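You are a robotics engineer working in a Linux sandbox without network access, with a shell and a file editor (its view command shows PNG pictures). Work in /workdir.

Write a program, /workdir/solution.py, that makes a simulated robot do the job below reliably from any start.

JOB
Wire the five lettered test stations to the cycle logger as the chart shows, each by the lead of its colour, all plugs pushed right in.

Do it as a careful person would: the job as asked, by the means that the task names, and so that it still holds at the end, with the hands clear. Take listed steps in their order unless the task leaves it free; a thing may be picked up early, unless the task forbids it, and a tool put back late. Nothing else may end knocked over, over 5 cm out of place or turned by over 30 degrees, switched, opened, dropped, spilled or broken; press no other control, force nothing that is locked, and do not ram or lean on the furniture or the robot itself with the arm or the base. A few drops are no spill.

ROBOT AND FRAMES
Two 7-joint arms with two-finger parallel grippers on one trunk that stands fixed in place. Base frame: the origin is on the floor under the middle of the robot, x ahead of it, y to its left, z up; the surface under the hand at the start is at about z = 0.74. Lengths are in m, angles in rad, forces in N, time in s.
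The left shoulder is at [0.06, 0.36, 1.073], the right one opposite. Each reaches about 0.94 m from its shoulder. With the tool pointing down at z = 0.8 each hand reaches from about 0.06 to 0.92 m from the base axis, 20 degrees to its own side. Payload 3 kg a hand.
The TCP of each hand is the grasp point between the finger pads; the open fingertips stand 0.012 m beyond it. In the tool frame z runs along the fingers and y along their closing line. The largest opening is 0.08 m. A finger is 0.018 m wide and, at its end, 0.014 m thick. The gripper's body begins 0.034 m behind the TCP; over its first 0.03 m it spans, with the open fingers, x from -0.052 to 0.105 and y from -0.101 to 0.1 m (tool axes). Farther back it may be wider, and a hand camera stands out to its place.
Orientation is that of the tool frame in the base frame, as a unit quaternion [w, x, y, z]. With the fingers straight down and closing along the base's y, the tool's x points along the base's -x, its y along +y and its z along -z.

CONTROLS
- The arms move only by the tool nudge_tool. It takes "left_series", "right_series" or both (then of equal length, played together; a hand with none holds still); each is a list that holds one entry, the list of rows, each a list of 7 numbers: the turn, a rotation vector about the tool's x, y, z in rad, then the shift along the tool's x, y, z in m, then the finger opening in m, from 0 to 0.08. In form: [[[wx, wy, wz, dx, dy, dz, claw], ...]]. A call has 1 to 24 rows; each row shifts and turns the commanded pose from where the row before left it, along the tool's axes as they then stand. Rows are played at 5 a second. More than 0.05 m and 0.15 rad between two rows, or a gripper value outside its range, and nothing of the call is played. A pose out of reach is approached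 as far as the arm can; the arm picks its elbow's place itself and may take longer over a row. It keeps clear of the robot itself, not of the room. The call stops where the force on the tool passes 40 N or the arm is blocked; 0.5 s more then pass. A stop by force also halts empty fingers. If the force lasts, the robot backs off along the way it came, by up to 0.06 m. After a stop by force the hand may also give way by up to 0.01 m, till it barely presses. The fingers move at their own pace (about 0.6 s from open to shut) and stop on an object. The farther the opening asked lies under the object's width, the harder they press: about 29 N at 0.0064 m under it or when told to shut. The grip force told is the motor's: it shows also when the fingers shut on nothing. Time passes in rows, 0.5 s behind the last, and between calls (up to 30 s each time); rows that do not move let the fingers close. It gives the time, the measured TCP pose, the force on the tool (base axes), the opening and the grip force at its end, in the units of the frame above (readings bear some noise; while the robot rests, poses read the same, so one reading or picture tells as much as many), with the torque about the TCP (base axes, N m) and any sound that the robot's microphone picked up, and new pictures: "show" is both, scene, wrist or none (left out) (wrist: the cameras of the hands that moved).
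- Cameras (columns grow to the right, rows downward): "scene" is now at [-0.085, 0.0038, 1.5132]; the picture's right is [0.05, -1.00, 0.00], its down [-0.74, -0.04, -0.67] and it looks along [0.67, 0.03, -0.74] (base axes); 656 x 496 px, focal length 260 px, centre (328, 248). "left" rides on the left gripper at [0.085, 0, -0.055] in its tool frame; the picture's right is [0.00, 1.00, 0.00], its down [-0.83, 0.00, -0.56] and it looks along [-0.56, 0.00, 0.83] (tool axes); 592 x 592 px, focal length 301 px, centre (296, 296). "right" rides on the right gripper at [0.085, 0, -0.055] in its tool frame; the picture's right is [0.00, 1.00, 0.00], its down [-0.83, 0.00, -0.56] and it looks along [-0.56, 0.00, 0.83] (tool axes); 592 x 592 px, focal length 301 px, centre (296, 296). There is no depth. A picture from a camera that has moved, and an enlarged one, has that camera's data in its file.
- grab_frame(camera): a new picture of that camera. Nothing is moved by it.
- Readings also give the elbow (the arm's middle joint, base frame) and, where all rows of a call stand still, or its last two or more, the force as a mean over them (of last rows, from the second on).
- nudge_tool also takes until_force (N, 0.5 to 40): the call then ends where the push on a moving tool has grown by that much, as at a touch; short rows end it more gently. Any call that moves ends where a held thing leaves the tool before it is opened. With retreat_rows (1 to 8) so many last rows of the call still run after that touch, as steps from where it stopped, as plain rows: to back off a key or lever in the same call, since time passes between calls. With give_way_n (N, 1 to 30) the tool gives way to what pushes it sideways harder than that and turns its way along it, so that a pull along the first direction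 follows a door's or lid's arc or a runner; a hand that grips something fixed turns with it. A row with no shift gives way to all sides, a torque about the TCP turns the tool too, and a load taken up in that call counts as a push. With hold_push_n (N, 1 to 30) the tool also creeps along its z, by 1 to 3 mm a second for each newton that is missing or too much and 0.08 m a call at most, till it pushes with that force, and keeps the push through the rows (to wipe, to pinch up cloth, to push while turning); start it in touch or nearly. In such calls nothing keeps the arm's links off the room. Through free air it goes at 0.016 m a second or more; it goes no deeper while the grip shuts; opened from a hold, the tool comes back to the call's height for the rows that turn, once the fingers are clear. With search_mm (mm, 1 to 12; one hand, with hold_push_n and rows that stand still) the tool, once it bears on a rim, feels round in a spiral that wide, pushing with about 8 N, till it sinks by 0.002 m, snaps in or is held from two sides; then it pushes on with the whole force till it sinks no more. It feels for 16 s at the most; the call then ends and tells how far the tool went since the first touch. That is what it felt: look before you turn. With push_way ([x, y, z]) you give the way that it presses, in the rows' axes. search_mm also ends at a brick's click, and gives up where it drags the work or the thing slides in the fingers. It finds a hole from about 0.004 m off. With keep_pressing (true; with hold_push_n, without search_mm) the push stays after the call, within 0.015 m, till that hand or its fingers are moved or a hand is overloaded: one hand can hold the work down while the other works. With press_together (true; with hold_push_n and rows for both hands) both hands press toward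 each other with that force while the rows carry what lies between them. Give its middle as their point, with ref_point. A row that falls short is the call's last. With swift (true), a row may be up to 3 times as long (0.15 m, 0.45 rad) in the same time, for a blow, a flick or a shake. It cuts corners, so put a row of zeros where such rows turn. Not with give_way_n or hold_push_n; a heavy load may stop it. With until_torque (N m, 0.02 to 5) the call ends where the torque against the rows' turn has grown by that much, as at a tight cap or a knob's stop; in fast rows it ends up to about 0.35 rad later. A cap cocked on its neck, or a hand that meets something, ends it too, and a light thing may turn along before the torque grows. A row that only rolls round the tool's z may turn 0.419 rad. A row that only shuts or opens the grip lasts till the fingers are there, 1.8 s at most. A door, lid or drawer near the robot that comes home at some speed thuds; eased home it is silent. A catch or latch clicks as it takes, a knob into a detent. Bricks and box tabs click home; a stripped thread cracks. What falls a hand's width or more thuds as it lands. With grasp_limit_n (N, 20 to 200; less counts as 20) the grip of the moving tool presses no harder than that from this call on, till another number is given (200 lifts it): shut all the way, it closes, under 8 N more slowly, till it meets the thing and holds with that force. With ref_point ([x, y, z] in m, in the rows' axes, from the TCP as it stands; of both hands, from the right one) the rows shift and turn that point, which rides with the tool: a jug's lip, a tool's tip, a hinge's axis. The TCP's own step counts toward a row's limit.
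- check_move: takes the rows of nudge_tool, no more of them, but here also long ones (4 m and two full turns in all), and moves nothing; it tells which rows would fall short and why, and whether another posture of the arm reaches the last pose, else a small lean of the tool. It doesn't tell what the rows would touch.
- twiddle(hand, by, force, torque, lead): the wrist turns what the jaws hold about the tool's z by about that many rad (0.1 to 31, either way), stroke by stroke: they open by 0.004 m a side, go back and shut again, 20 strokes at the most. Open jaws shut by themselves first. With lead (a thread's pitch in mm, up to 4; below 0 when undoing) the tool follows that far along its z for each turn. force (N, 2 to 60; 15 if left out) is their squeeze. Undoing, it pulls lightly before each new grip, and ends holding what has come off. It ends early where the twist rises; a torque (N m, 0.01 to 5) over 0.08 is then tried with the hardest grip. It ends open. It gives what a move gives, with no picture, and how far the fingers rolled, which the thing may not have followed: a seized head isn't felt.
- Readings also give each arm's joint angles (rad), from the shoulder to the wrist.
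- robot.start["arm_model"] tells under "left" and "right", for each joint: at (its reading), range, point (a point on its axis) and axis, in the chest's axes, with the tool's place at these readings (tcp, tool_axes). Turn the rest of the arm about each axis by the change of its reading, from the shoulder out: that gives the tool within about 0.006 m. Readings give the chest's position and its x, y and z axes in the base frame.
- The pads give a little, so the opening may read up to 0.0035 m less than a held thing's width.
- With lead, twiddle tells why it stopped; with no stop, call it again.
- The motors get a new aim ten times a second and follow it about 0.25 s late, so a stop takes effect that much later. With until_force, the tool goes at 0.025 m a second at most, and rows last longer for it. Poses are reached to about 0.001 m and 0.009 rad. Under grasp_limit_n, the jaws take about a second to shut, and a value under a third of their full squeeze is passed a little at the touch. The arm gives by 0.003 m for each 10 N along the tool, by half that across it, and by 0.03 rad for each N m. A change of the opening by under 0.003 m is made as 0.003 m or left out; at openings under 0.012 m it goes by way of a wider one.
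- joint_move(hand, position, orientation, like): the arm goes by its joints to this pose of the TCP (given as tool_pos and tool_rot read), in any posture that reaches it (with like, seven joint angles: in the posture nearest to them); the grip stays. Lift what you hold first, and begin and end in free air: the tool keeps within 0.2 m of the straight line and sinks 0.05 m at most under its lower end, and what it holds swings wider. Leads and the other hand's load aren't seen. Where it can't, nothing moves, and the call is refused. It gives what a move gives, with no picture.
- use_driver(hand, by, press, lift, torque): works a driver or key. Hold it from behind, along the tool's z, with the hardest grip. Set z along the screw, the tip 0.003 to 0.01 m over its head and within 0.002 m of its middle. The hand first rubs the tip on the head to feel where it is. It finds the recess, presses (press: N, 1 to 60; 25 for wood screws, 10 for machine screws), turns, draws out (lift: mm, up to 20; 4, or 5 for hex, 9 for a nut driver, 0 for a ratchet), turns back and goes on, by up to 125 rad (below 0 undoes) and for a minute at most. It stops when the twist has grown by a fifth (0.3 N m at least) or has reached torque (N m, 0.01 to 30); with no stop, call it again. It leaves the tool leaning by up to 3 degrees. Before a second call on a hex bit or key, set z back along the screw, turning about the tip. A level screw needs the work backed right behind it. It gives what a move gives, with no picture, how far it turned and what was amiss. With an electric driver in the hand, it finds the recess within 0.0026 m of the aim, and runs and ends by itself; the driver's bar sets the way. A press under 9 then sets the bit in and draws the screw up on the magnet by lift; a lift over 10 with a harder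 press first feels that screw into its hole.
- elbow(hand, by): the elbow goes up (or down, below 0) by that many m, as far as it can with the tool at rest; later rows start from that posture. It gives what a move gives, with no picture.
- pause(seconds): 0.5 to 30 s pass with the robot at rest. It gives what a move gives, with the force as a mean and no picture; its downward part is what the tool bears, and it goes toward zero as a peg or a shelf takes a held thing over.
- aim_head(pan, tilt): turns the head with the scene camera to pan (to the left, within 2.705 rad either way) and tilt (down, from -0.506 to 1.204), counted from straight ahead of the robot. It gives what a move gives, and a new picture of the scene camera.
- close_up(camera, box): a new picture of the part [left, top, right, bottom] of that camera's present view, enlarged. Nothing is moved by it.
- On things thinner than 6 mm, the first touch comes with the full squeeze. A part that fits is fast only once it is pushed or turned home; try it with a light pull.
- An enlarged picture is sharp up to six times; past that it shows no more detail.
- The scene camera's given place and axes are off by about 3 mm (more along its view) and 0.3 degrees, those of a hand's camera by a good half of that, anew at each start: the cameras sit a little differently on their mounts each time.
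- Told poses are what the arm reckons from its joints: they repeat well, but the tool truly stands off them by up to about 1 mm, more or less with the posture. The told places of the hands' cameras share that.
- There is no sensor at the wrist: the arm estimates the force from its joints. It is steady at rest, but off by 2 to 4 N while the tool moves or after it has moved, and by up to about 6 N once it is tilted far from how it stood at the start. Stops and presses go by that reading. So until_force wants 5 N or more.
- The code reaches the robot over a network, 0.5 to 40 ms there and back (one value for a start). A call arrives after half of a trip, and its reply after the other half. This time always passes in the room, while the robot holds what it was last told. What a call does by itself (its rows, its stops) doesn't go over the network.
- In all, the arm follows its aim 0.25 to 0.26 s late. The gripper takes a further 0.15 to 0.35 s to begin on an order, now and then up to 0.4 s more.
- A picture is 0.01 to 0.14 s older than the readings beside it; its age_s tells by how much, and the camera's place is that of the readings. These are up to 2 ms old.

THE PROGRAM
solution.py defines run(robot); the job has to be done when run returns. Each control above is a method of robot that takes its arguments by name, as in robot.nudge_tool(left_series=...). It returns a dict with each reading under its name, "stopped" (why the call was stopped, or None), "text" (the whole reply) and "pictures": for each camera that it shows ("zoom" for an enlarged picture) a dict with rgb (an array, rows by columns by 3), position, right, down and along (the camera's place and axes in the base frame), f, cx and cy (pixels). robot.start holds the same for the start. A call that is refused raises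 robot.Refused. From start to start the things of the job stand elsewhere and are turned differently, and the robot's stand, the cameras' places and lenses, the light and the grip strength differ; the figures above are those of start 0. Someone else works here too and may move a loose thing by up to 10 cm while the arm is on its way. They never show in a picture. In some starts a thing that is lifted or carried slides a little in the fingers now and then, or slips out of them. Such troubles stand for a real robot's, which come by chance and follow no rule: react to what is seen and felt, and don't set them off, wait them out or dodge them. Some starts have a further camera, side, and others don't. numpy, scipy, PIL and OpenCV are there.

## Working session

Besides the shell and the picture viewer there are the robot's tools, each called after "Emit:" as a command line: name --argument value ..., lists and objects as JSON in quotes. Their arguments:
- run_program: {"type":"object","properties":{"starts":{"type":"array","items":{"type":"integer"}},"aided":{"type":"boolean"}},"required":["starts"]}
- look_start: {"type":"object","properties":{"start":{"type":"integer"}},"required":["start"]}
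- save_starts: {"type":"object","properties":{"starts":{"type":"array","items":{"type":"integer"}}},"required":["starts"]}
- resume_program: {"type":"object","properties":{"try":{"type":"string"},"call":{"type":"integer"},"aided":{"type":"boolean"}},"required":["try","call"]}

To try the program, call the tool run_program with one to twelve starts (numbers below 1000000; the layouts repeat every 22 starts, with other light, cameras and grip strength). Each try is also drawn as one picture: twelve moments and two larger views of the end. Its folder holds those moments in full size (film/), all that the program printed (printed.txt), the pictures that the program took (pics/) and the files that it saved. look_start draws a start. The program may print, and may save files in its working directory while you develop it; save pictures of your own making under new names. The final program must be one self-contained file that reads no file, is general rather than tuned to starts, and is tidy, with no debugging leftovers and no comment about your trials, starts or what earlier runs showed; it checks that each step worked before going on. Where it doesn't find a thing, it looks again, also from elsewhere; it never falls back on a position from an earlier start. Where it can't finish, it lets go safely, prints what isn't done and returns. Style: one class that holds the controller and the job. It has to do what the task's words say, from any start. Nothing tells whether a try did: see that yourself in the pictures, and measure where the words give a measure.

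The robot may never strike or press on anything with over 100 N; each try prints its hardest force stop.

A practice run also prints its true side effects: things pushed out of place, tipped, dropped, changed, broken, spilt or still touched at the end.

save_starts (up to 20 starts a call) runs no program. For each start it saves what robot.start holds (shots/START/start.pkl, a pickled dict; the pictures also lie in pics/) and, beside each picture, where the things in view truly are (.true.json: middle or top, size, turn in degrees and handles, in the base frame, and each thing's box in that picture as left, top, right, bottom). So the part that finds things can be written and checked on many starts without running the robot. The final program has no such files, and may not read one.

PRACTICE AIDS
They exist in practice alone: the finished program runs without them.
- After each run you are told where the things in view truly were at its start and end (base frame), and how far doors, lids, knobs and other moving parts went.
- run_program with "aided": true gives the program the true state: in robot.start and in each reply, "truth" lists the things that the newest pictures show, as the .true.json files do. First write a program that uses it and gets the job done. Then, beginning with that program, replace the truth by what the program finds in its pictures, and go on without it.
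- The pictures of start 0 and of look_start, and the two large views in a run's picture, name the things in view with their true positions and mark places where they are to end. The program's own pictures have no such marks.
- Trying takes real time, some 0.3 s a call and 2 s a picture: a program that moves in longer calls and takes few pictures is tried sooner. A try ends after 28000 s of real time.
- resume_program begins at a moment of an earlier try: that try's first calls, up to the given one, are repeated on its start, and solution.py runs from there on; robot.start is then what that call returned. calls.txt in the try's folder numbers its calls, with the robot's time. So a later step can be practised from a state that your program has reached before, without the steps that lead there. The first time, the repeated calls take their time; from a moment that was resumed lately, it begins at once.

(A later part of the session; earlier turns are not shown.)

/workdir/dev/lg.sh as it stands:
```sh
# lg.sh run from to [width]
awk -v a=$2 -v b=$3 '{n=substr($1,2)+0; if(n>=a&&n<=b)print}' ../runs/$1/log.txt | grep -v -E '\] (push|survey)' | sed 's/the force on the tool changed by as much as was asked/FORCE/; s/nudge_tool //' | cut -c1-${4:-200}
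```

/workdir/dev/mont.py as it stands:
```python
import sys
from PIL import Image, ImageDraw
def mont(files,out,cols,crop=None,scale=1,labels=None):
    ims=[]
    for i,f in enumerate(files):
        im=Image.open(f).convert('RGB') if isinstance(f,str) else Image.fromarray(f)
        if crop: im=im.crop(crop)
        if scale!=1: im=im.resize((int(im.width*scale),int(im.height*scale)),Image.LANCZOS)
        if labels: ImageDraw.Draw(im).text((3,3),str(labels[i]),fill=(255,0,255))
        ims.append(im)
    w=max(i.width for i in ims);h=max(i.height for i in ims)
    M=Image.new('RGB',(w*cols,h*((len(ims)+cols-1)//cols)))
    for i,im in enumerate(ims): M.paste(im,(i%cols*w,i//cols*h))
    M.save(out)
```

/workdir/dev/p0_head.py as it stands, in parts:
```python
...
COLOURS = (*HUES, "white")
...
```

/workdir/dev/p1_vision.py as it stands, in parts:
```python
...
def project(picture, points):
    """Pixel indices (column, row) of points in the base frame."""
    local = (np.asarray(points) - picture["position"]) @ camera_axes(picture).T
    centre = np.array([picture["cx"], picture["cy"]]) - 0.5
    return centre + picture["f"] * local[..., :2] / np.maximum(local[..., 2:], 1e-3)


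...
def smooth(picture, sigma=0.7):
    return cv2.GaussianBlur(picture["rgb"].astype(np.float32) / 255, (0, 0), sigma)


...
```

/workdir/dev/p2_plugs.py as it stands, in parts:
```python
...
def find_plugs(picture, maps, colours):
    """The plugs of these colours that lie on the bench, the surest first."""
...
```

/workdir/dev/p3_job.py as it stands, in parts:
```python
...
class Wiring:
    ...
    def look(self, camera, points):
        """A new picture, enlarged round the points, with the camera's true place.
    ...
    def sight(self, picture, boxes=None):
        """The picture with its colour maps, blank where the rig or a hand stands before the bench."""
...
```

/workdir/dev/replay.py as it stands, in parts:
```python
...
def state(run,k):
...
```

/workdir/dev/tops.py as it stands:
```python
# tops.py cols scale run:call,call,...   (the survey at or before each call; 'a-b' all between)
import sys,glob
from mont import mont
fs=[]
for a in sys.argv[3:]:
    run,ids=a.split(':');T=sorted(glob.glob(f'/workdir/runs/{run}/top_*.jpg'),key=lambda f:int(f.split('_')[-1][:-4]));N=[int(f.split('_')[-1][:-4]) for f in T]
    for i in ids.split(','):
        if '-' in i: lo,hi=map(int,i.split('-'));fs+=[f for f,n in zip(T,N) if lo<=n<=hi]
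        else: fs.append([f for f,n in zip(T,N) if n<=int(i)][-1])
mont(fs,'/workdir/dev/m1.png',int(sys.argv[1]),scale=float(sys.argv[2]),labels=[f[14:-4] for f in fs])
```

Emit:
run_program --starts '[22,23,26]'

```text
start 22: the program ran to its end; ended at 1530 s after 710 calls; force stops 0; side effects: none; picture: runs/015_start22/film.png
truly, at the start (base frame, m): yellow test lead middle [0.536, 0.291, 0.743]; yellow plug middle [0.642, 0.316, 0.747], turned -89.0 degrees; yellow plug middle [0.637, 0.261, 0.747], turned -92.0 degrees; red test lead middle [0.474, 0.408, 0.742]; red plug middle [0.571, 0.454, 0.747], turned -78.0 degrees; red plug middle [0.582, 0.4, 0.747], turned -82.0 degrees; white test lead middle [0.532, -0.027, 0.743]; white plug middle [0.631, 0.014, 0.747], turned -83.0 degrees; white plug middle [0.638, -0.042, 0.747], turned -83.0 degrees; blue test lead middle [0.563, 0.142, 0.743]; blue plug middle [0.671, 0.137, 0.747], turned -108.0 degrees; blue plug middle [0.654, 0.084, 0.747], turned -108.0 degrees; orange test lead middle [0.435, -0.248, 0.735]; orange plug middle [0.527, -0.194, 0.747], turned -75.0 degrees; orange plug middle [0.541, -0.248, 0.747], turned -75.0 degrees
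truly, at the end (base frame, m): yellow test lead middle [0.609, 0.249, 0.757]; yellow plug middle [0.707, 0.34, 0.782], turned -90.0 degrees; yellow plug middle [0.707, 0.155, 0.782], turned -91.0 degrees; red test lead middle [0.609, 0.177, 0.758]; red plug middle [0.707, 0.27, 0.782], turned -89.0 degrees; red plug middle [0.707, 0.075, 0.782], turned -90.0 degrees; white test lead middle [0.614, 0.072, 0.758]; white plug middle [0.707, 0.195, 0.782], turned -90.0 degrees; white plug middle [0.707, -0.04, 0.782], turned -91.0 degrees; blue test lead middle [0.615, 0.01, 0.756]; blue plug middle [0.707, 0.115, 0.782], turned -89.0 degrees; blue plug middle [0.707, -0.11, 0.782], turned -90.0 degrees; orange test lead middle [0.611, -0.074, 0.758]; orange plug middle [0.707, 0.035, 0.782], turned -90.0 degrees; orange plug middle [0.707, -0.18, 0.782], turned -90.0 degrees
b3! op oE! oE! oE! oE! oE! yA oE b3 wC wp bp bp bp bp bD y2 rp rB r4 w1 o5 real 2132 cpu 241

start 23: the program ran to its end; ended at 2931 s after 1742 calls; force stops 0; side effects: none; picture: runs/015_start23/film.png
truly, at the start (base frame, m): yellow test lead middle [0.553, 0.126, 0.743]; yellow plug middle [0.656, 0.157, 0.747], turned -88.0 degrees; yellow plug middle [0.657, 0.101, 0.747], turned -88.0 degrees; red test lead middle [0.476, 0.322, 0.742]; red plug middle [0.573, 0.277, 0.747], turned -130.0 degrees; red plug middle [0.537, 0.234, 0.747], turned -130.0 degrees; white test lead middle [0.52, -0.193, 0.743]; white plug middle [0.626, -0.2, 0.747], turned -110.0 degrees; white plug middle [0.61, -0.257, 0.747], turned -110.0 degrees; blue test lead middle [0.558, -0.077, 0.744]; blue plug middle [0.651, -0.026, 0.747], turned -74.0 degrees; blue plug middle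 [0.666, -0.081, 0.747], turned -76.0 degrees; orange test lead middle [0.593, -0.416, 0.743]; orange plug middle [0.699, -0.397, 0.747], turned -95.0 degrees; orange plug middle [0.694, -0.453, 0.747], turned -95.0 degrees
truly, at the end (base frame, m): yellow test lead middle [0.609, 0.098, 0.756]; yellow plug middle [0.707, 0.19, 0.782], turned -90.0 degrees; yellow plug middle [0.707, 0.005, 0.781], turned -90.0 degrees; red test lead middle [0.622, 0.014, 0.778]; red plug middle [0.707, -0.075, 0.781], turned -90.0 degrees; red plug middle [0.707, 0.12, 0.782], turned -89.0 degrees; white test lead middle [0.615, -0.077, 0.756]; white plug middle [0.707, 0.045, 0.782], turned -89.0 degrees; white plug middle [0.707, -0.19, 0.782], turned -91.0 degrees; blue test lead middle [0.612, -0.145, 0.756]; blue plug middle [0.707, -0.035, 0.781], turned -90.0 degrees; blue plug middle [0.707, -0.26, 0.782], turned -91.0 degrees; orange test lead middle [0.622, -0.215, 0.775]; orange plug middle [0.707, -0.33, 0.781], turned -90.0 degrees; orange plug middle [0.707, -0.115, 0.782], turned -90.0 degrees
bp wp oE b3 yA wC bD y2 rB w1 r4 o5 real 3256 cpu 125

start 26: the program ran to its end; ended at 1073 s after 495 calls; force stops 0; side effects: none; picture: runs/015_start26/film.png
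truly, at the start (base frame, m): yellow test lead middle [0.538, 0.272, 0.744]; yellow plug middle [0.621, 0.338, 0.747], turned -67.0 degrees; yellow plug middle [0.644, 0.288, 0.747], turned -67.0 degrees; red test lead middle [0.631, 0.461, 0.743]; red plug middle [0.708, 0.536, 0.747], turned -61.0 degrees; red plug middle [0.735, 0.487, 0.747], turned -61.0 degrees; white test lead middle [0.484, -0.06, 0.742]; white plug middle [0.571, 0.003, 0.747], turned -69.0 degrees; white plug middle [0.591, -0.05, 0.747], turned -69.0 degrees; blue test lead middle [0.566, 0.181, 0.744]; blue plug middle [0.669, 0.211, 0.747], turned -89.0 degrees; blue plug middle [0.67, 0.155, 0.747], turned -89.0 degrees; orange test lead middle [0.645, -0.221, 0.743]; orange plug middle [0.751, -0.211, 0.747], turned -100.0 degrees; orange plug middle [0.742, -0.266, 0.747], turned -100.0 degrees
truly, at the end (base frame, m): yellow test lead middle [0.611, 0.293, 0.756]; yellow plug middle [0.707, 0.39, 0.782], turned -90.0 degrees; yellow plug middle [0.707, 0.205, 0.782], turned -90.0 degrees; red test lead middle [0.622, 0.214, 0.779]; red plug middle [0.707, 0.125, 0.782], turned -90.0 degrees; red plug middle [0.707, 0.32, 0.782], turned -90.0 degrees; white test lead middle [0.615, 0.124, 0.756]; white plug middle [0.707, 0.01, 0.781], turned -90.0 degrees; blue test lead middle [0.612, 0.057, 0.761]; blue plug middle [0.707, 0.165, 0.782], turned -90.0 degrees; blue plug middle [0.707, -0.06, 0.782], turned -91.0 degrees; orange test lead middle [0.621, -0.016, 0.775]; orange plug middle [0.707, -0.13, 0.782], turned -90.0 degrees; orange plug middle [0.707, 0.085, 0.782], turned -90.0 degrees
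ot yp rp~ oE bp b3 wp wC wp wp bD y2 yA rB w1 r4 o5 real 1522 cpu 178
```

```bash
cd /workdir/dev; bash lg.sh 015_start22 15 75 170 | head -40; echo; grep -E "seat" ../runs/015_start2{2,6}/log.txt | cut -d: -f2- | head -24;  echo; grep -E "seat|sweep" ../runs/015_start23/log.txt | head -24
```

```text
[17] job {0: 'yellow', 1: 'red', 7: 'white', 8: 'blue', 9: 'orange', 2: 'white', 3: 'yellow', 4: 'blue', 5: 'red', 6: 'orange'} [0.7268 0.1239 0.782 ] -0.0064342809293254
[19] ties 
[19] plan 6.58 bL>3 wR>C wL>(0.19,-0.06) oL>(0.15,-0.26) bR>D oR>E wL>1 yL>A yR>2 rR>B rL>4 oL>5
[21] grasp blue(0.671,0.137,-17|0.96,1.0,1.0) cost 0.00 behind 0.005 yaw -17 tilt 18
[25] down [-0.0003 -0.0006  0.0004] [ 2.2 -0.5  1.7]
[26] grip 0.0131 [-0.0003 -0.0006  0.0004] [ 1.9 -0.6  1.5]
[33] line rel [ 2.4  0.  -6.9] rot [-0.1 -0.3 -0.4] 0.92 ring [0.7238 0.1299 0.7837] 0.19
[35] line rel [ 2.4  0.  -6.9] rot [-0.1 -0.3 -0.3] 0.92 ring [0.7308 0.1161 0.7813] 0.44
[37] line rel [ 2.2  0.  -6.9] rot [-0.1 -0.2 -0.4] 0.92 ring [0.7308 0.1161 0.7813] 0.44
[39] line rel [ 2.4  0.1 -6.9] rot [-0.1 -0.3 -0.3] 0.92 ring [0.7308 0.1161 0.7813] 0.44
[47] result left blue 3 False
[53] ties 
[53] plan 7.19 oL>(0.11,-0.28) bL>3 wR>C wL>(0.19,-0.06) yL>A oR>E bR>D yR>2 wL>1 rR>B rL>4 oL>5
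[55] grasp orange(0.526,-0.196,15|0.95,1.0,1.0) cost 0.00 behind 0.005 yaw 15 tilt 18
[59] down [-0.0001 -0.0011  0.0006] [-1.3 -0.2  0.4]
[60] grip 0.0131 [-0.0001 -0.0011  0.0006] [-1.2 -0.2  0.4]
[66] result right orange (0.11,-0.28) True
[72] ties 
[72] plan 5.96 oR>E yL>A bL>3 wR>C bR>(0.19,-0.07) yR>2 rR>B wL>1 oL>5 bR>D rL>4
[74] grasp orange(0.542,-0.244,-23|0.95,1.0,1.0) cost 0.00 behind 0.005 yaw -23 tilt 18

[665] seat A [ 5.5 -0.5] 0.63
[665] seat B [-2.  -0.5] 0.65
[665] seat 1 [-3.  -0.5] 0.65
[667] seat A [-1.5 -0.5] 0.59
[670] seat 2 [6. 0.] 0.64
[670] seat 3 [ 6.  -0.5] 0.65
[670] seat 4 [-3.  -0.5] 0.67
[672] seat 2 [-0.5  0.5] 0.48
[672] seat 3 [ 0.  -0.5] 0.5
[675] seat 5 [-1.5 -1. ] 0.39
[675] seat C [0. 0.] 0.37
[678] seat D [9. 0.] 0.66
[678] seat E [-1.  0.] 0.64
[680] seat D [2.5 0. ] 0.49
[696] seat A [ 1.5 -0.5] 0.65
[696] seat B [-1.5 -0.5] 0.63
[696] seat 1 [-2.5 -0.5] 0.64
[699] seat 2 [-3.  0.] 0.66
[699] seat 3 [-3.  -0.5] 0.66
[699] seat 4 [ 6.5 -0.5] 0.65
[701] seat 4 [-0.5 -0.5] 0.5
[704] seat 5 [-1.5 -1.5] 0.38
[704] seat C [0. 0.] 0.38
[707] seat D [-0.5  0. ] 0.66

[19] sweep yellow [0.6458 0.1744 0.74  ]
[42] sweep yellow [0.6458 0.1744 0.74  ]
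[64] sweep yellow [0.6458 0.1744 0.74  ]
[97] sweep yellow [0.6426 0.1749 0.7403]
[369] seat A [-1.  0.] 0.62
[369] seat B [-1.  -0.5] 0.67
[369] seat 1 [-2.  -1.5] 0.54
[372] seat 2 [15.   1.5] 0.48
[372] seat 3 [14.  0.] 0.46
[372] seat 4 [14.   0.5] 0.47
[374] seat 2 [15.   1.5] 0.48
[374] seat 3 [14.5  0. ] 0.47
[374] seat 4 [14.  1.] 0.47
[424] seat 5 [-2.5  0.5] 0.63
[424] seat C [-1.   0.5] 0.64
[427] seat D [-2.   0.5] 0.59
[427] seat E [-1.   0.5] 0.64
[430] seat A [-0.5  0. ] 0.65
[430] seat B [ 7.5 -0.5] 0.67
[430] seat 1 [ 6.5 -1.5] 0.53
[432] seat B [ 8.5 -1. ] 0.5
[432] seat 1 [-1.5 -2.5] 0.4
[448] seat 2 [14.  1.] 0.49
[448] seat 3 [13.5  0. ] 0.46
```

```bash
cd /workdir/dev; python - <<'E'
import glob
from mont import mont
fs=sorted(glob.glob('../runs/015_start23/seat_*.jpg'))[:6]+sorted(glob.glob('../runs/015_start26/seat_*.jpg'))[:4]
mont(fs,'m1.png',5,scale=0.48,labels=[f[8:] for f in fs])
E
```

```text
(no output)
```

View /workdir/dev/m1.png

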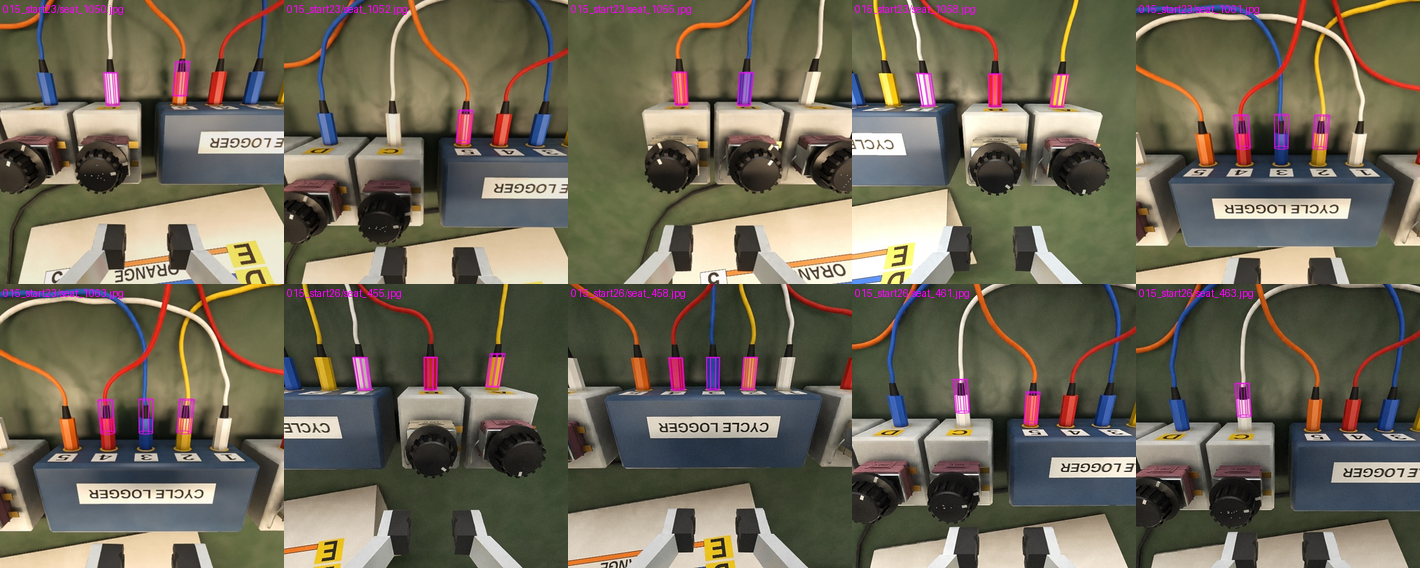

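```bash
cd /workdir/dev; bash lg.sh 015_start22 75 110 170 | head -14; grep -E "plan|ties|result" ../runs/015_start22/log.txt | sed -n 28,54p | cut -c1-150; python tops.py 3 0.7 015_start22:330-520 015_start23:22 015_start26:19-330
```

```text
[78] down [ 0.0003 -0.0002  0.0004] [-0.5 -0.9 -0.9]
[79] grip 0.0131 [-0.0001 -0.0003  0.0005] [-0.7 -0.9 -0.8]
[86] line rel [ 4.1 -0.1 -7.6] rot [-0.3 -2.2 -0.4] 0.92 ring [ 0.7257 -0.1663  0.7808] 0.2
[88] line rel [ 3.3 -0.1 -7.6] rot [-0.3  0.2 -0.3] 1.0 ring [ 0.7257 -0.1661  0.7798] 0.18
[90] line rel [ 3.4 -0.1 -7.6] rot [-0.3  0.2 -0.3] 0.92 ring [ 0.7249 -0.1663  0.7795] 0.18
[92] line rel [ 3.5 -0.1 -7.6] rot [-0.3  0.1 -0.3] 0.92 ring [ 0.7248 -0.1663  0.7797] 0.18
[100] result right orange E False
[106] ties 
[106] plan 5.95 oR>E yL>A bL>3 wR>C bR>(0.19,-0.07) yR>2 rR>B wL>1 oL>5 bR>D rL>4
[108] grasp orange(0.542,-0.245,-27|0.95,1.0,1.0) cost 0.00 behind 0.005 yaw -27 tilt 18
[298] ties 
[298] plan 5.86 bL>3 wR>C bR>(0.19,-0.07) yR>2 rR>B wL>1 oL>5 bR>D rL>4
[322] result left blue 3 True
[328] ties 
[328] plan 6.25 wR>C bR>(0.19,-0.07) yR>2 wL>1 oL>5 bR>D rR>B rL>4
[350] result right white C True
[356] ties 
[356] plan 6.47 wL>(0.19,-0.15) bR>D yR>2 rR>B wL>1 rL>4 oL>5
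[369] result left white (0.19,-0.15) True
[376] ties o<w00
[376] plan 5.65 bR>(0.19,-0.10) yR>2 rR>B wL>1 oL>5 bR>D rL>4
[390] result left blue (0.19,-0.10) True
[397] ties o<w00
[397] plan 9.36 bR>(0.19,-0.10) yR>2 rR>B wL>1 oL>5 bR>D rL>4
[411] result left blue (0.19,-0.10) True
[418] ties o<w00
[418] plan 6.34 bR>(0.19,-0.10) yR>2 rR>B wL>1 oL>5 bR>D rL>4
[432] result left blue (0.19,-0.10) True
[439] ties o<w00
[439] plan 7.24 bR>(0.19,-0.10) yR>2 rR>B wL>1 oL>5 bR>D rL>4
[453] result left blue (0.19,-0.10) True
[460] ties o<w00
[460] plan 8.37 bR>D yR>2 rR>B wL>1 rL>4 oL>5
[483] result right blue D True
[489] ties o<w00 w<b00
[489] plan 4.94 yR>2 rR>(0.11,0.12) wL>1 oL>5 rL>B rR>4
[512] result left yellow 2 True
```

View /workdir/dev/m1.png

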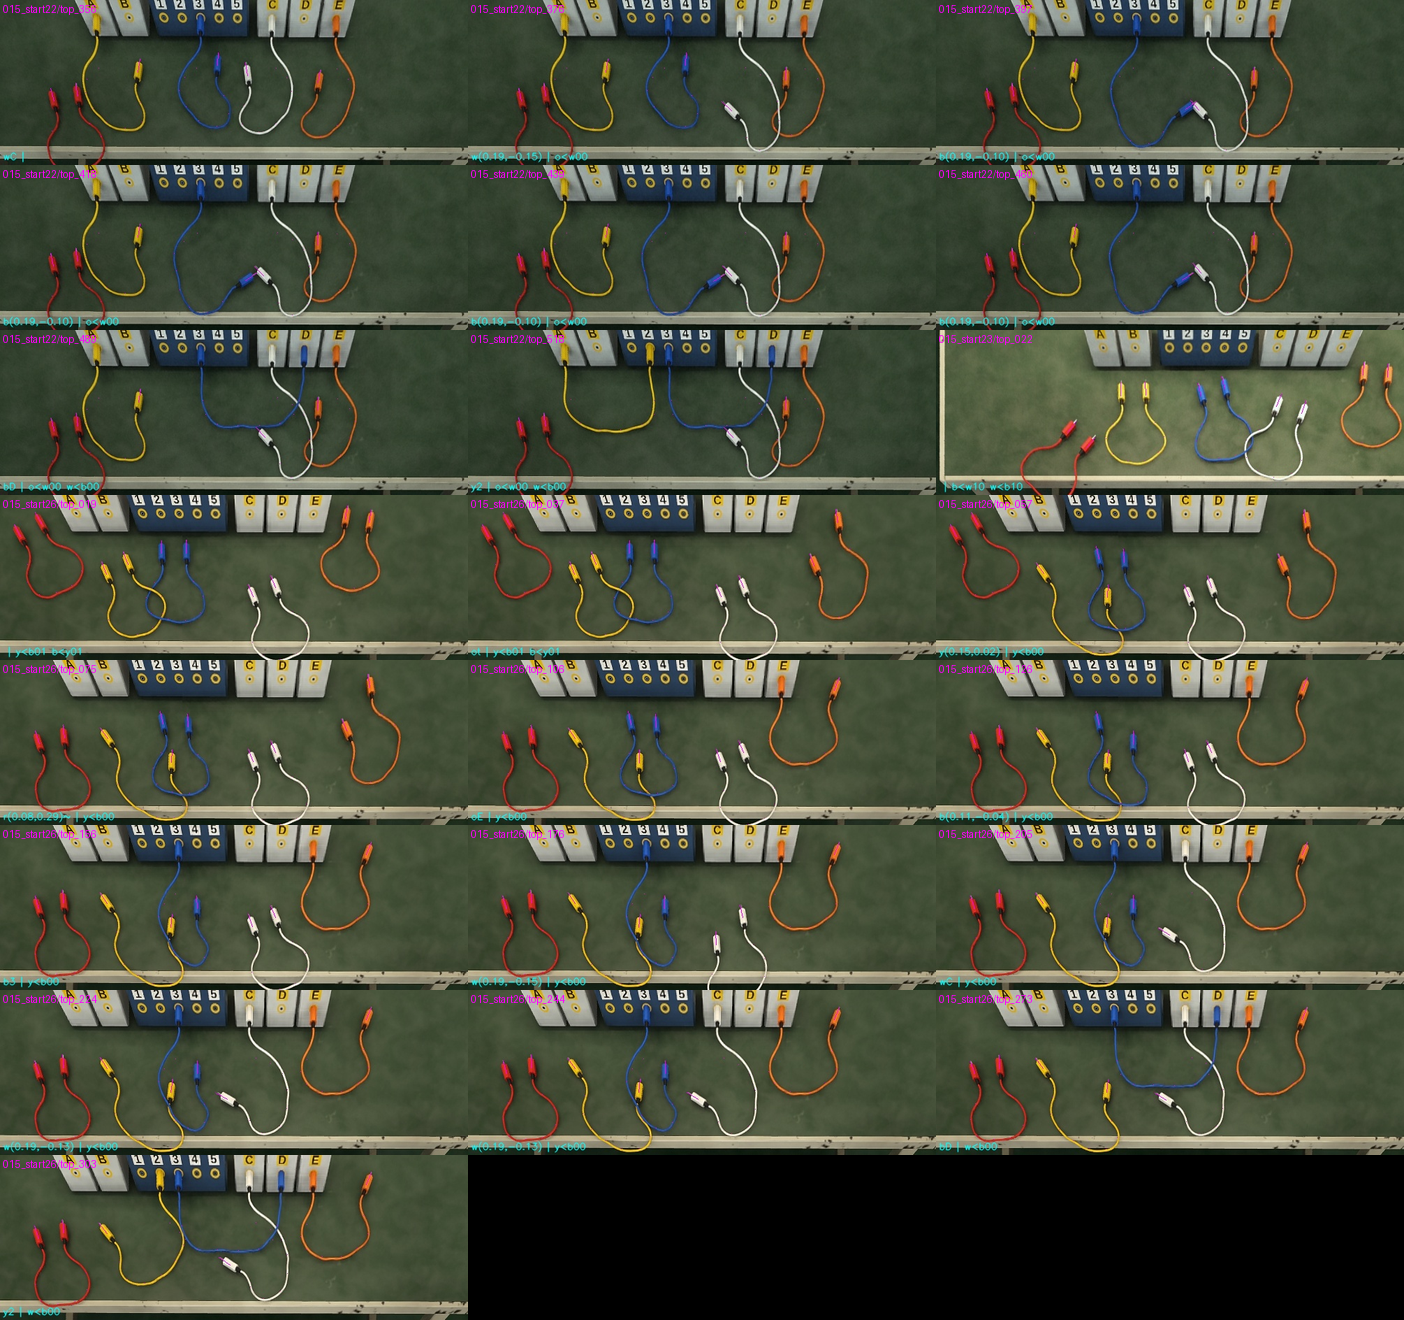

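```bash
cd /workdir/dev; cat > t_x.py <<'E'
from replay import *
import replay
w=state('015_start23',0)
pics=[w.look(),w.look()];ims=[]
for c in pics[:1]:
    _,m=w.sight(c)
    u,v=project(c,np.array([.656,.13,.747])).astype(int);sl=np.s_[v-35:v+75,u-65:u+65]
    hsv=cv2.cvtColor(smooth(c,.6),cv2.COLOR_RGB2HSV)
    ims+=[c['rgb'][sl],np.dstack([m['orange'][sl],m['yellow'][sl],m['white'][sl]]).__mul__(255).astype(np.uint8)]
    u,v=project(c,np.array([.662,.165,.747])).astype(int)
    print(hsv[v,u-12:u+13].round(2).T)
    print([(p['colour'],p['centre'].round(3),round(p['quality'],2),round(p['boot'],1),round(p['cord'],1)) for p in find_plugs(c,m,COLOURS)])
mont(ims,'m1.png',2,scale=4)
E
python t_x.py
```

```text
[[74.61 74.66 76.08 75.92 75.45 75.88 75.79 75.69 75.8  75.43 75.75 69.98 59.48 53.89 52.36 52.93 54.88 57.95 60.33 60.55 58.4  55.46 53.31 51.66 50.24]
 [ 0.31  0.32  0.32  0.33  0.31  0.3   0.31  0.31  0.31  0.32  0.32  0.35  0.5   0.69  0.68  0.71  0.65  0.54  0.5   0.51  0.57  0.66  0.71  0.69  0.68]
 [ 0.47  0.47  0.48  0.47  0.45  0.45  0.44  0.44  0.44  0.42  0.42  0.42  0.4   0.53  0.82  0.9   0.94  0.97  0.97  0.96  0.95  0.92  0.93  0.93  0.79]]
[('red', array([0.577, 0.275, 0.747]), np.float64(0.87), np.float32(0.9), np.float32(1.0)), ('red', array([0.542, 0.232, 0.747]), np.float64(0.85), np.float32(0.9), np.float32(1.0)), ('blue', array([ 0.655, -0.028,  0.747]), np.float64(0.79), np.float32(0.8), np.float32(1.0)), ('blue', array([ 0.67 , -0.082,  0.747]), np.float64(0.77), np.float32(0.8), np.float32(1.0)), ('yellow', array([0.66 , 0.156, 0.747]), np.float64(0.62), np.float32(0.9), np.float32(0.9))]
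```

View /workdir/dev/m1.png

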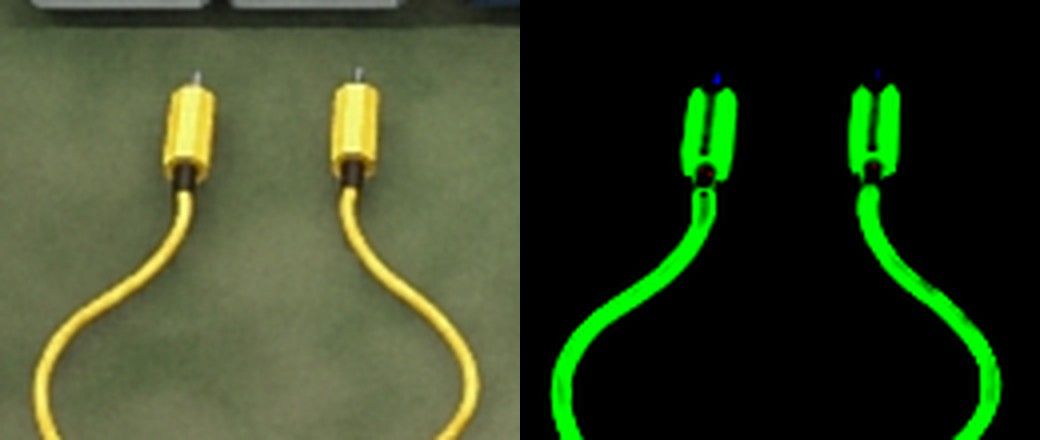

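```bash
cd /workdir/dev; wc -l p*.py; cat p0_head.py p1_vision.py
```

```text
   59 p0_head.py
  316 p1_vision.py
  213 p2_plugs.py
  189 p2b_plan.py
  790 p3_job.py
  124 p9_dev.py
 1691 total
"""Wire five test stations to the cycle logger as the chart on the bench shows.

The head camera finds the sockets and reads the chart and the labels. Each plug is
then located, taken from above, measured in the fingers, lined up with its socket
by the hand camera and pushed home. At the end every socket is inspected.
"""
import collections
import functools
import itertools
import math
import random

import cv2
import numpy as np
from scipy.ndimage import gaussian_filter1d, minimum_filter1d
from scipy.optimize import linear_sum_assignment
from scipy.sparse import csgraph, csr_matrix
from scipy.spatial.transform import Rotation

HANDS = ("left", "right")
SIDE = {"left": 1, "right": -1}
UP = np.array([0.0, 0.0, 1.0])
TABLE_Z = 0.74
BENCH_DEPTH = 0.26

# Plug: an octagonal body with a pin in front and a black boot behind. Its frame
# lies in the middle of the body, with x toward the pin.
PLUG_RADIUS = 0.007
HALF_BODY = 0.016
PIN_LENGTH = 0.014
BOOT_LENGTH = 0.012
BOOT_RADIUS = 0.0047
CORD_RADIUS = 0.002
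CORD_LENGTH = 0.36
# Range of hue and least saturation.
HUES = {"red": (-25, 13, 0.4), "orange": (14, 36, 0.48), "yellow": (37, 63, 0.48), "blue": (203, 245, 0.32)}
COLOURS = (*HUES, "white")

# Rig: a row of boxes whose front faces carry a socket, ringed in yellow, under each label.
SOCKET_HEIGHT = 0.042
RING_RADII = (0.0056, 0.0096)
LABEL_RISE = 0.028
BOX_HEIGHT = 0.082
BOX_DEPTH = 0.10
KNOB_SETBACK = 0.020
KNOB_HEIGHT = 0.135

# Gripper: outline of one shut pad against its finger, in the tool frame.
PAD_OUTLINE = ((0.009, -0.01313, 0.00958), (0.009, -0.00833, 0.00969),
               (0.009, -0.00828, -0.00571), (0.009, -0.00696, -0.00575))
TILT = np.radians(18)
JAW_OPEN = 0.024
CARRY_Z = TABLE_Z + 0.125
CLEAR_Z = TABLE_Z + 0.19
SNAG_FORCE = 11
HOME = {"left": np.array([0.50, 0.46, 1.05]), "right": np.array([0.50, -0.46, 1.05])}
HEAD_POSES = ((0.0, 0.72), (0.15, 0.6), (-0.15, 0.8), (0.0, 0.5))
SHOULDER = {"left": np.array([0.06, 0.36, 1.07]), "right": np.array([0.06, -0.36, 1.07])}


# ---------------------------------------------------------------- geometry

def heading(yaw):
    """Level unit vector(s) at this yaw."""
    return np.stack([np.cos(yaw), np.sin(yaw), np.zeros_like(yaw)], -1)


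def turn(yaw, pitch=0.0):
    """Frame whose x points along the yaw and is raised by the pitch."""
    return Rotation.from_euler("ZY", [yaw, -pitch]).as_matrix()


def tool_frame(yaw, tilt):
    """Fingers down and leaning toward the yaw by the tilt, the camera behind them."""
    return turn(yaw, tilt) @ np.diag([-1.0, 1.0, -1.0])


def wrap(angle):
    return (angle + np.pi) % (2 * np.pi) - np.pi


def ramp(value, low, high):
    return np.clip((value - low) / (high - low + 1e-9), 0.0, 1.0)


def camera_axes(picture):
    return np.array([picture["right"], picture["down"], picture["along"]], float)


def project(picture, points):
    """Pixel indices (column, row) of points in the base frame."""
    local = (np.asarray(points) - picture["position"]) @ camera_axes(picture).T
    centre = np.array([picture["cx"], picture["cy"]]) - 0.5
    return centre + picture["f"] * local[..., :2] / np.maximum(local[..., 2:], 1e-3)


def sight_lines(picture, pixels):
    centre = np.array([picture["cx"], picture["cy"]]) - 0.5
    flat = (np.asarray(pixels, float) - centre) / picture["f"]
    return np.concatenate([flat, np.ones_like(flat[..., :1])], -1) @ camera_axes(picture)


def at_height(picture, pixels, z):
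    """Where the pixels' lines of sight meet the level plane z."""
    rays = sight_lines(picture, pixels)
    return picture["position"] + rays * (z - picture["position"][2]) / np.minimum(rays[..., 2:], -1e-3)


def pixels_per_metre(picture, point):
    return picture["f"] / max((point - picture["position"]) @ picture["along"], 1e-3)


def sample(image, pixels):
    """Bilinear values of an image at pixels of any array shape; zero outside it."""
    flat = np.asarray(pixels, np.float32).reshape(-1, 2)
    count = len(flat)
    flat = np.pad(flat, ((0, -count % 1024), (0, 0))).reshape(-1, 1024, 2)
    values = cv2.remap(image, np.clip(flat, -9, 9999), None, cv2.INTER_LINEAR)
    return values.reshape(-1, *image.shape[2:])[:count].reshape(pixels.shape[:-1] + image.shape[2:])


def grid(origin, down, right, rows, columns):
    """Points origin + r * down + c * right for all r in rows and c in columns."""
    return origin + np.multiply.outer(rows, down)[:, None] + np.multiply.outer(columns, right)[None]


# ---------------------------------------------------------------- image tools

def smooth(picture, sigma=0.7):
    return cv2.GaussianBlur(picture["rgb"].astype(np.float32) / 255, (0, 0), sigma)


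def disc(diameter):
    size = int(diameter) | 1
    return cv2.getStructuringElement(cv2.MORPH_ELLIPSE, (size, size))


def blobs(mask, least):
    """Pixel lists (column, row) of the connected parts of a mask."""
    count, labels, stats, _ = cv2.connectedComponentsWithStats(mask.astype(np.uint8))
    return [np.argwhere(labels == k)[:, ::-1].astype(float)
            for k in range(1, count) if stats[k, cv2.CC_STAT_AREA] >= least]


def colour_map(rgb, colour, level=None):
    """How well each pixel has this colour, 0 to 1. White must outshine the level."""
    hue, saturation, value = np.moveaxis(cv2.cvtColor(rgb, cv2.COLOR_RGB2HSV), -1, 0)
    if colour == "white":
        return (ramp(-saturation, -0.34, -0.22) * ramp(value / level, 1.12, 1.42)).astype(np.float32)
    low, high, least = HUES[colour]
    hue = np.where(hue > 320, hue - 360, hue)
    window = ramp(hue, low - 2, low + 2) * ramp(-hue, -high - 2, -high + 2)
    return (window * ramp(saturation, least - 0.1, least + 0.1) * ramp(value, 0.08, 0.16)).astype(np.float32)


def yellowness(rgb):
    red, green, blue = np.moveaxis(rgb, -1, 0)
    return (np.minimum(red, 1.15 * green) - blue) / (red + green + 0.15)


def edge_samples(picture, starts, ends, count):
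    """Pixels along straight edges, the unit normals to their right and the edges' lengths."""
    first, last = project(picture, starts), project(picture, ends)
    along = last - first
    length = np.linalg.norm(along, axis=-1)
    normal = np.stack([-along[..., 1], along[..., 0]], -1) / (length[..., None] + 1e-6)
    share = ((np.arange(count) + 0.5) / count)[:, None]
    return first[..., None, :] + share * along[..., None, :], normal[..., None, :], length


def step_across(image, pixels, normal, reach):
    """Rise of the image along the normals, over a wide and a narrow span."""
    return sum(sample(image, pixels + span * normal) - sample(image, pixels - span * normal)
               for span in (reach, 0.4 * reach)) / 2


def maximise(score, guess, spread, reach, rounds=14, batch=240):
    """Cross-entropy search. score(candidates, reach) rates many candidates at once;
    reach, the span in pixels over which edges are felt, shrinks from round to round."""
    chance = np.random.default_rng(0)
    best, spread = np.array(guess, float), np.array(spread, float)
    mean, cover = best, np.diag(spread ** 2)
    for span in np.geomspace(*reach, rounds):
        trials = mean + chance.standard_normal((batch, len(best))) @ np.linalg.cholesky(cover).T
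        trials[0] = best
        values = score(trials, span)
        elite = trials[np.argsort(-values)[:batch // 10]]
        best = elite[0]
        cover = 0.25 * cover + 0.75 * (elite - mean).T @ (elite - mean) / len(elite)
        mean = elite.mean(0)
    return best, values.max()


# ---------------------------------------------------------------- hand camera

def fit_camera_offset(picture, tcp, axes):
    """True minus told place of a hand camera (tool axes), from its view of the shut pads."""
    mirror = np.array([1, -1, 1])
    corners = np.array(PAD_OUTLINE)
    starts = np.concatenate([corners[:-1], corners[1:] * mirror])
    ends = np.concatenate([corners[1:], corners[:-1] * mirror])
    brightness = np.log(smooth(picture).mean(-1) + 0.05)

    def score(offsets, reach):
        origin = (tcp - offsets @ axes.T)[:, None]
        pixels, normal, _ = edge_samples(picture, origin + starts @ axes.T, origin + ends @ axes.T, 12)
        return np.tanh(step_across(brightness, pixels, normal, reach)).mean((1, 2))

    return maximise(score, np.zeros(3), np.full(3, 0.0025), (30, 1.5), 20, 500)


# ---------------------------------------------------------------- sockets and labels

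def find_rings(picture):
    """Places at socket height that look like a socket's ring, as (strength, point)."""
    z = TABLE_Z + SOCKET_HEIGHT
    tint = yellowness(smooth(picture, 0.5))
    angles = np.linspace(0, 2 * np.pi, 12, endpoint=False)
    circle = np.stack([np.zeros(12), np.cos(angles), np.sin(angles)], -1)
    pixels = np.argwhere(cv2.dilate(tint, disc(25)) > 0.15)[:, ::-1]
    centres = at_height(picture, pixels, z)
    near = (centres[:, 0] > 0.4) & (centres[:, 0] < 1.05)
    pixels, centres = pixels[near], centres[near]
    if len(pixels) == 0:
        return []
    hole, ring, around = (sample(tint, project(picture, centres[:, None] + radius * circle))
                          for radius in (0.003, np.mean(RING_RADII), 0.013))
    response = np.zeros(tint.shape, np.float32)
    response[pixels[:, 1], pixels[:, 0]] = np.quantile(ring - np.maximum(hole, around), 0.3, axis=1)
    peaks = np.argwhere((response >= cv2.dilate(response, disc(11))) & (response > 0.03))
    return list(zip(response[tuple(peaks.T)], at_height(picture, peaks[:, ::-1], z)))


def find_socket_row(pictures):
    """The ten socket rings, from left to right, as points at socket height; or None."""
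    points, strength = [], []
    for value, point in sorted((ring for p in pictures for ring in find_rings(p)), key=lambda r: -r[0]):
        if len(points) < 30 and all(np.linalg.norm(point - other) > 0.02 for other in points):
            points.append(point)
            strength.append(value)
    points, strength = np.array(points), np.array(strength)
    best, best_sum = None, 0.0
    for first, second in itertools.combinations(points, 2):
        span = np.linalg.norm(second - first)
        members = np.flatnonzero(np.abs(np.cross(second - first, points - first)[:, 2]) < 0.004 * span)[:10]
        if len(members) == 10 and strength[members].sum() > best_sum:
            best, best_sum = points[members], strength[members].sum()
    if best is None:
        return None
    best = best[np.argsort(-best[:, 1])]
    gaps = np.linalg.norm(np.diff(best, axis=0), axis=1)
    return best if gaps.min() > 0.03 and gaps.max() < 0.12 else None


def fit_ring(picture, guess, yaw, spread, hidden=None):
    """Middle of the socket ring near the guess and the share of its outline that was seen.
    spread gives the doubt in the rig's axes; hidden masks pixels that must not count."""
    axes = turn(yaw)
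    angles = np.linspace(0, 2 * np.pi, 40, endpoint=False)
    circle = np.stack([np.zeros(40), np.cos(angles), np.sin(angles)], -1) @ axes.T
    offsets = np.concatenate([radius * circle for radius in RING_RADII])
    outward = project(picture, guess + offsets) - project(picture, guess)
    tangent = np.concatenate([np.roll(half, -1, 0) - np.roll(half, 1, 0) for half in np.split(outward, 2)])
    normal = np.stack([-tangent[:, 1], tangent[:, 0]], -1) / np.linalg.norm(tangent, axis=1)[:, None]
    normal *= (np.sign((normal * outward).sum(1)) * np.repeat([1, -1], 40))[:, None]
    tint = yellowness(smooth(picture))
    weight = np.ones(80) if hidden is None else 1 - sample(hidden, project(picture, guess + offsets))
    weight /= weight.sum() + 1e-6
    spread = np.array(spread)

    def contrast(shifts, reach):
        pixels = project(picture, (guess + shifts @ axes.T)[:, None] + offsets)
        return step_across(tint, pixels, normal, reach)

    def score(shifts, reach):
        return np.tanh(2.5 * contrast(shifts, reach)) @ weight - 0.002 * ((shifts / spread) ** 2).sum(1)

    scale = pixels_per_metre(picture, guess)
    shift, _ = maximise(score, np.zeros(3), spread, (0.0025 * scale, 1.2), 18, 400)
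    return guess + axes @ shift, float((contrast(shift[None], 0.0008 * scale + 1)[0] > 0.1) @ weight)


def glyph(patch):
    """The dark sign in the middle of an upright colour patch, cut out at a standard size."""
    light = patch[..., :2].mean(-1)
    size = len(light)
    core = light[size // 5:-size // 5, size // 5:-size // 5]
    ink = 1 - ramp(light, *np.percentile(core, [4, 85]))
    parts = blobs(ink > 0.45, size)
    parts = [p for p in parts if 0.3 * size < np.ptp(p[:, 1]) < 0.8 * size and np.ptp(p[:, 0]) < 0.8 * size]
    if not parts:
        return None
    part = min(parts, key=lambda p: np.linalg.norm(p.mean(0) - size / 2))
    (left, top), (right, bottom) = part.min(0).astype(int), part.max(0).astype(int) + 1
    sign = cv2.resize(ink[top:bottom, left:right].astype(np.float32), (16, 20), interpolation=cv2.INTER_AREA)
    sign = cv2.GaussianBlur(sign, (0, 0), 0.8).ravel()
    return (sign - sign.mean()) / (np.linalg.norm(sign - sign.mean()) + 1e-6)


def read_label(picture, socket, yaw):
    """The sign over a socket, and whether it is on yellow (a station) or white (the logger)."""
    span = np.linspace(-0.013, 0.013, 64)
    points = grid(socket + LABEL_RISE * UP, -UP, -turn(yaw)[:, 1], span, span)
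    patch = sample(smooth(picture, 0.4), project(picture, points))
    return glyph(patch), np.percentile(yellowness(patch[12:-12, 12:-12]), 70) > 0.17


def pair_signs(seen, known):
    """For each seen sign the index of the known one that it is; None if in doubt."""
    if len(seen) != len(known) or any(sign is None for sign in (*seen, *known)):
        return None
    likeness = np.array(seen) @ np.array(known).T
    rows, columns = linear_sum_assignment(-likeness)
    agreed = (likeness.argmax(1) == columns).sum() >= len(seen) - 1
    return columns if agreed and likeness[rows, columns].min() > 0.55 else None


# ---------------------------------------------------------------- chart

def find_chart_bars(picture):
    """End pixels (left, right) of the chart's coloured bars, by colour; or None."""
    rgb = smooth(picture, 0.5)
    light = rgb.min(-1)
    found = {}
    for colour in ("red", "orange", "blue"):
        found[colour] = []
        for part in blobs(colour_map(rgb, colour) > 0.5, 40):
            middle = part.mean(0)
            along, across = np.linalg.svd(part - middle, full_matrices=False)[2]
            along *= np.sign(along[0])
            reach, width = (part - middle) @ along, 3.5 * np.std((part - middle) @ across)
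            beside = middle + np.outer(reach[::5], along)
            paper = min(np.percentile(sample(light, beside + side * (width + 1) * across), 70) for side in (-1, 1))
            if np.ptp(reach) > max(14 * width, 40) and abs(along[1]) < 0.5 and paper > 0.3:
                found[colour].append(middle + np.outer([reach.min(), reach.max()], along))
    for bars in itertools.product(*found.values()):
        lengths = [np.linalg.norm(bar[1] - bar[0]) for bar in bars]
        if max(lengths) < 1.2 * min(lengths) and np.ptp(bars, axis=0).max() < 0.9 * min(lengths):
            return dict(zip(found, bars))
    return None


def read_chart(picture):
    """The chart's rows as (station sign, lead colour, logger sign); or None."""
    bars = find_chart_bars(picture)
    if bars is None:
        return None
    rgb = smooth(picture, 0.5)
    ends = np.array(list(bars.values()))
    length = np.linalg.norm(ends[:, 1] - ends[:, 0], axis=1).mean()
    yellow = cv2.morphologyEx((colour_map(rgb, "yellow") > 0.4).astype(np.uint8), cv2.MORPH_CLOSE,
                              disc(0.05 * length))
    dark = (rgb[..., 0] < 0.55 * np.median(rgb[yellow > 0, 0])) if yellow.any() else yellow
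    letters = [(p.min(0) + p.max(0)) / 2 for p in blobs(dark, (0.04 * length) ** 2)
               if sample(yellow.astype(np.float32), p).mean() > 0.6 and np.ptp(p, axis=0).max() < 0.2 * length]
    letters = sorted((p for p in letters if np.linalg.norm(p - ends[:, 0].mean(0)) < 0.7 * length),
                     key=lambda p: p[1])
    if len(letters) != 5:
        return None
    rows = np.linalg.norm(ends[:, None, 0] - np.array(letters), axis=-1).argmin(1)
    if len(set(rows)) != 3:
        return None
    slope, base = np.polyfit(rows, ends.reshape(3, 4), 1)
    span = np.linspace(-0.55, 0.55, 64)
    colours, signs = [], []
    for row, letter in enumerate(letters):
        left, right = (base + row * slope).reshape(2, 2)
        bar = right - left
        digit = right + 0.09 * bar - 0.25 * slope[2:]
        stripe = sample(rgb, left + np.linspace(0.1, 0.9, 30)[None, :, None] * bar)
        colours.append([colour_map(stripe, colour).mean() for colour in HUES] + [0.2])
        signs.append([glyph(sample(rgb, grid(centre, down, 0.17 * bar, span, span)))
                      for centre, down in ((letter, slope[:2]), (digit, slope[2:]))])
    chosen = linear_sum_assignment(-np.array(colours))[1]
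    return [(letter, COLOURS[k], digit) for (letter, digit), k in zip(signs, chosen)]
```

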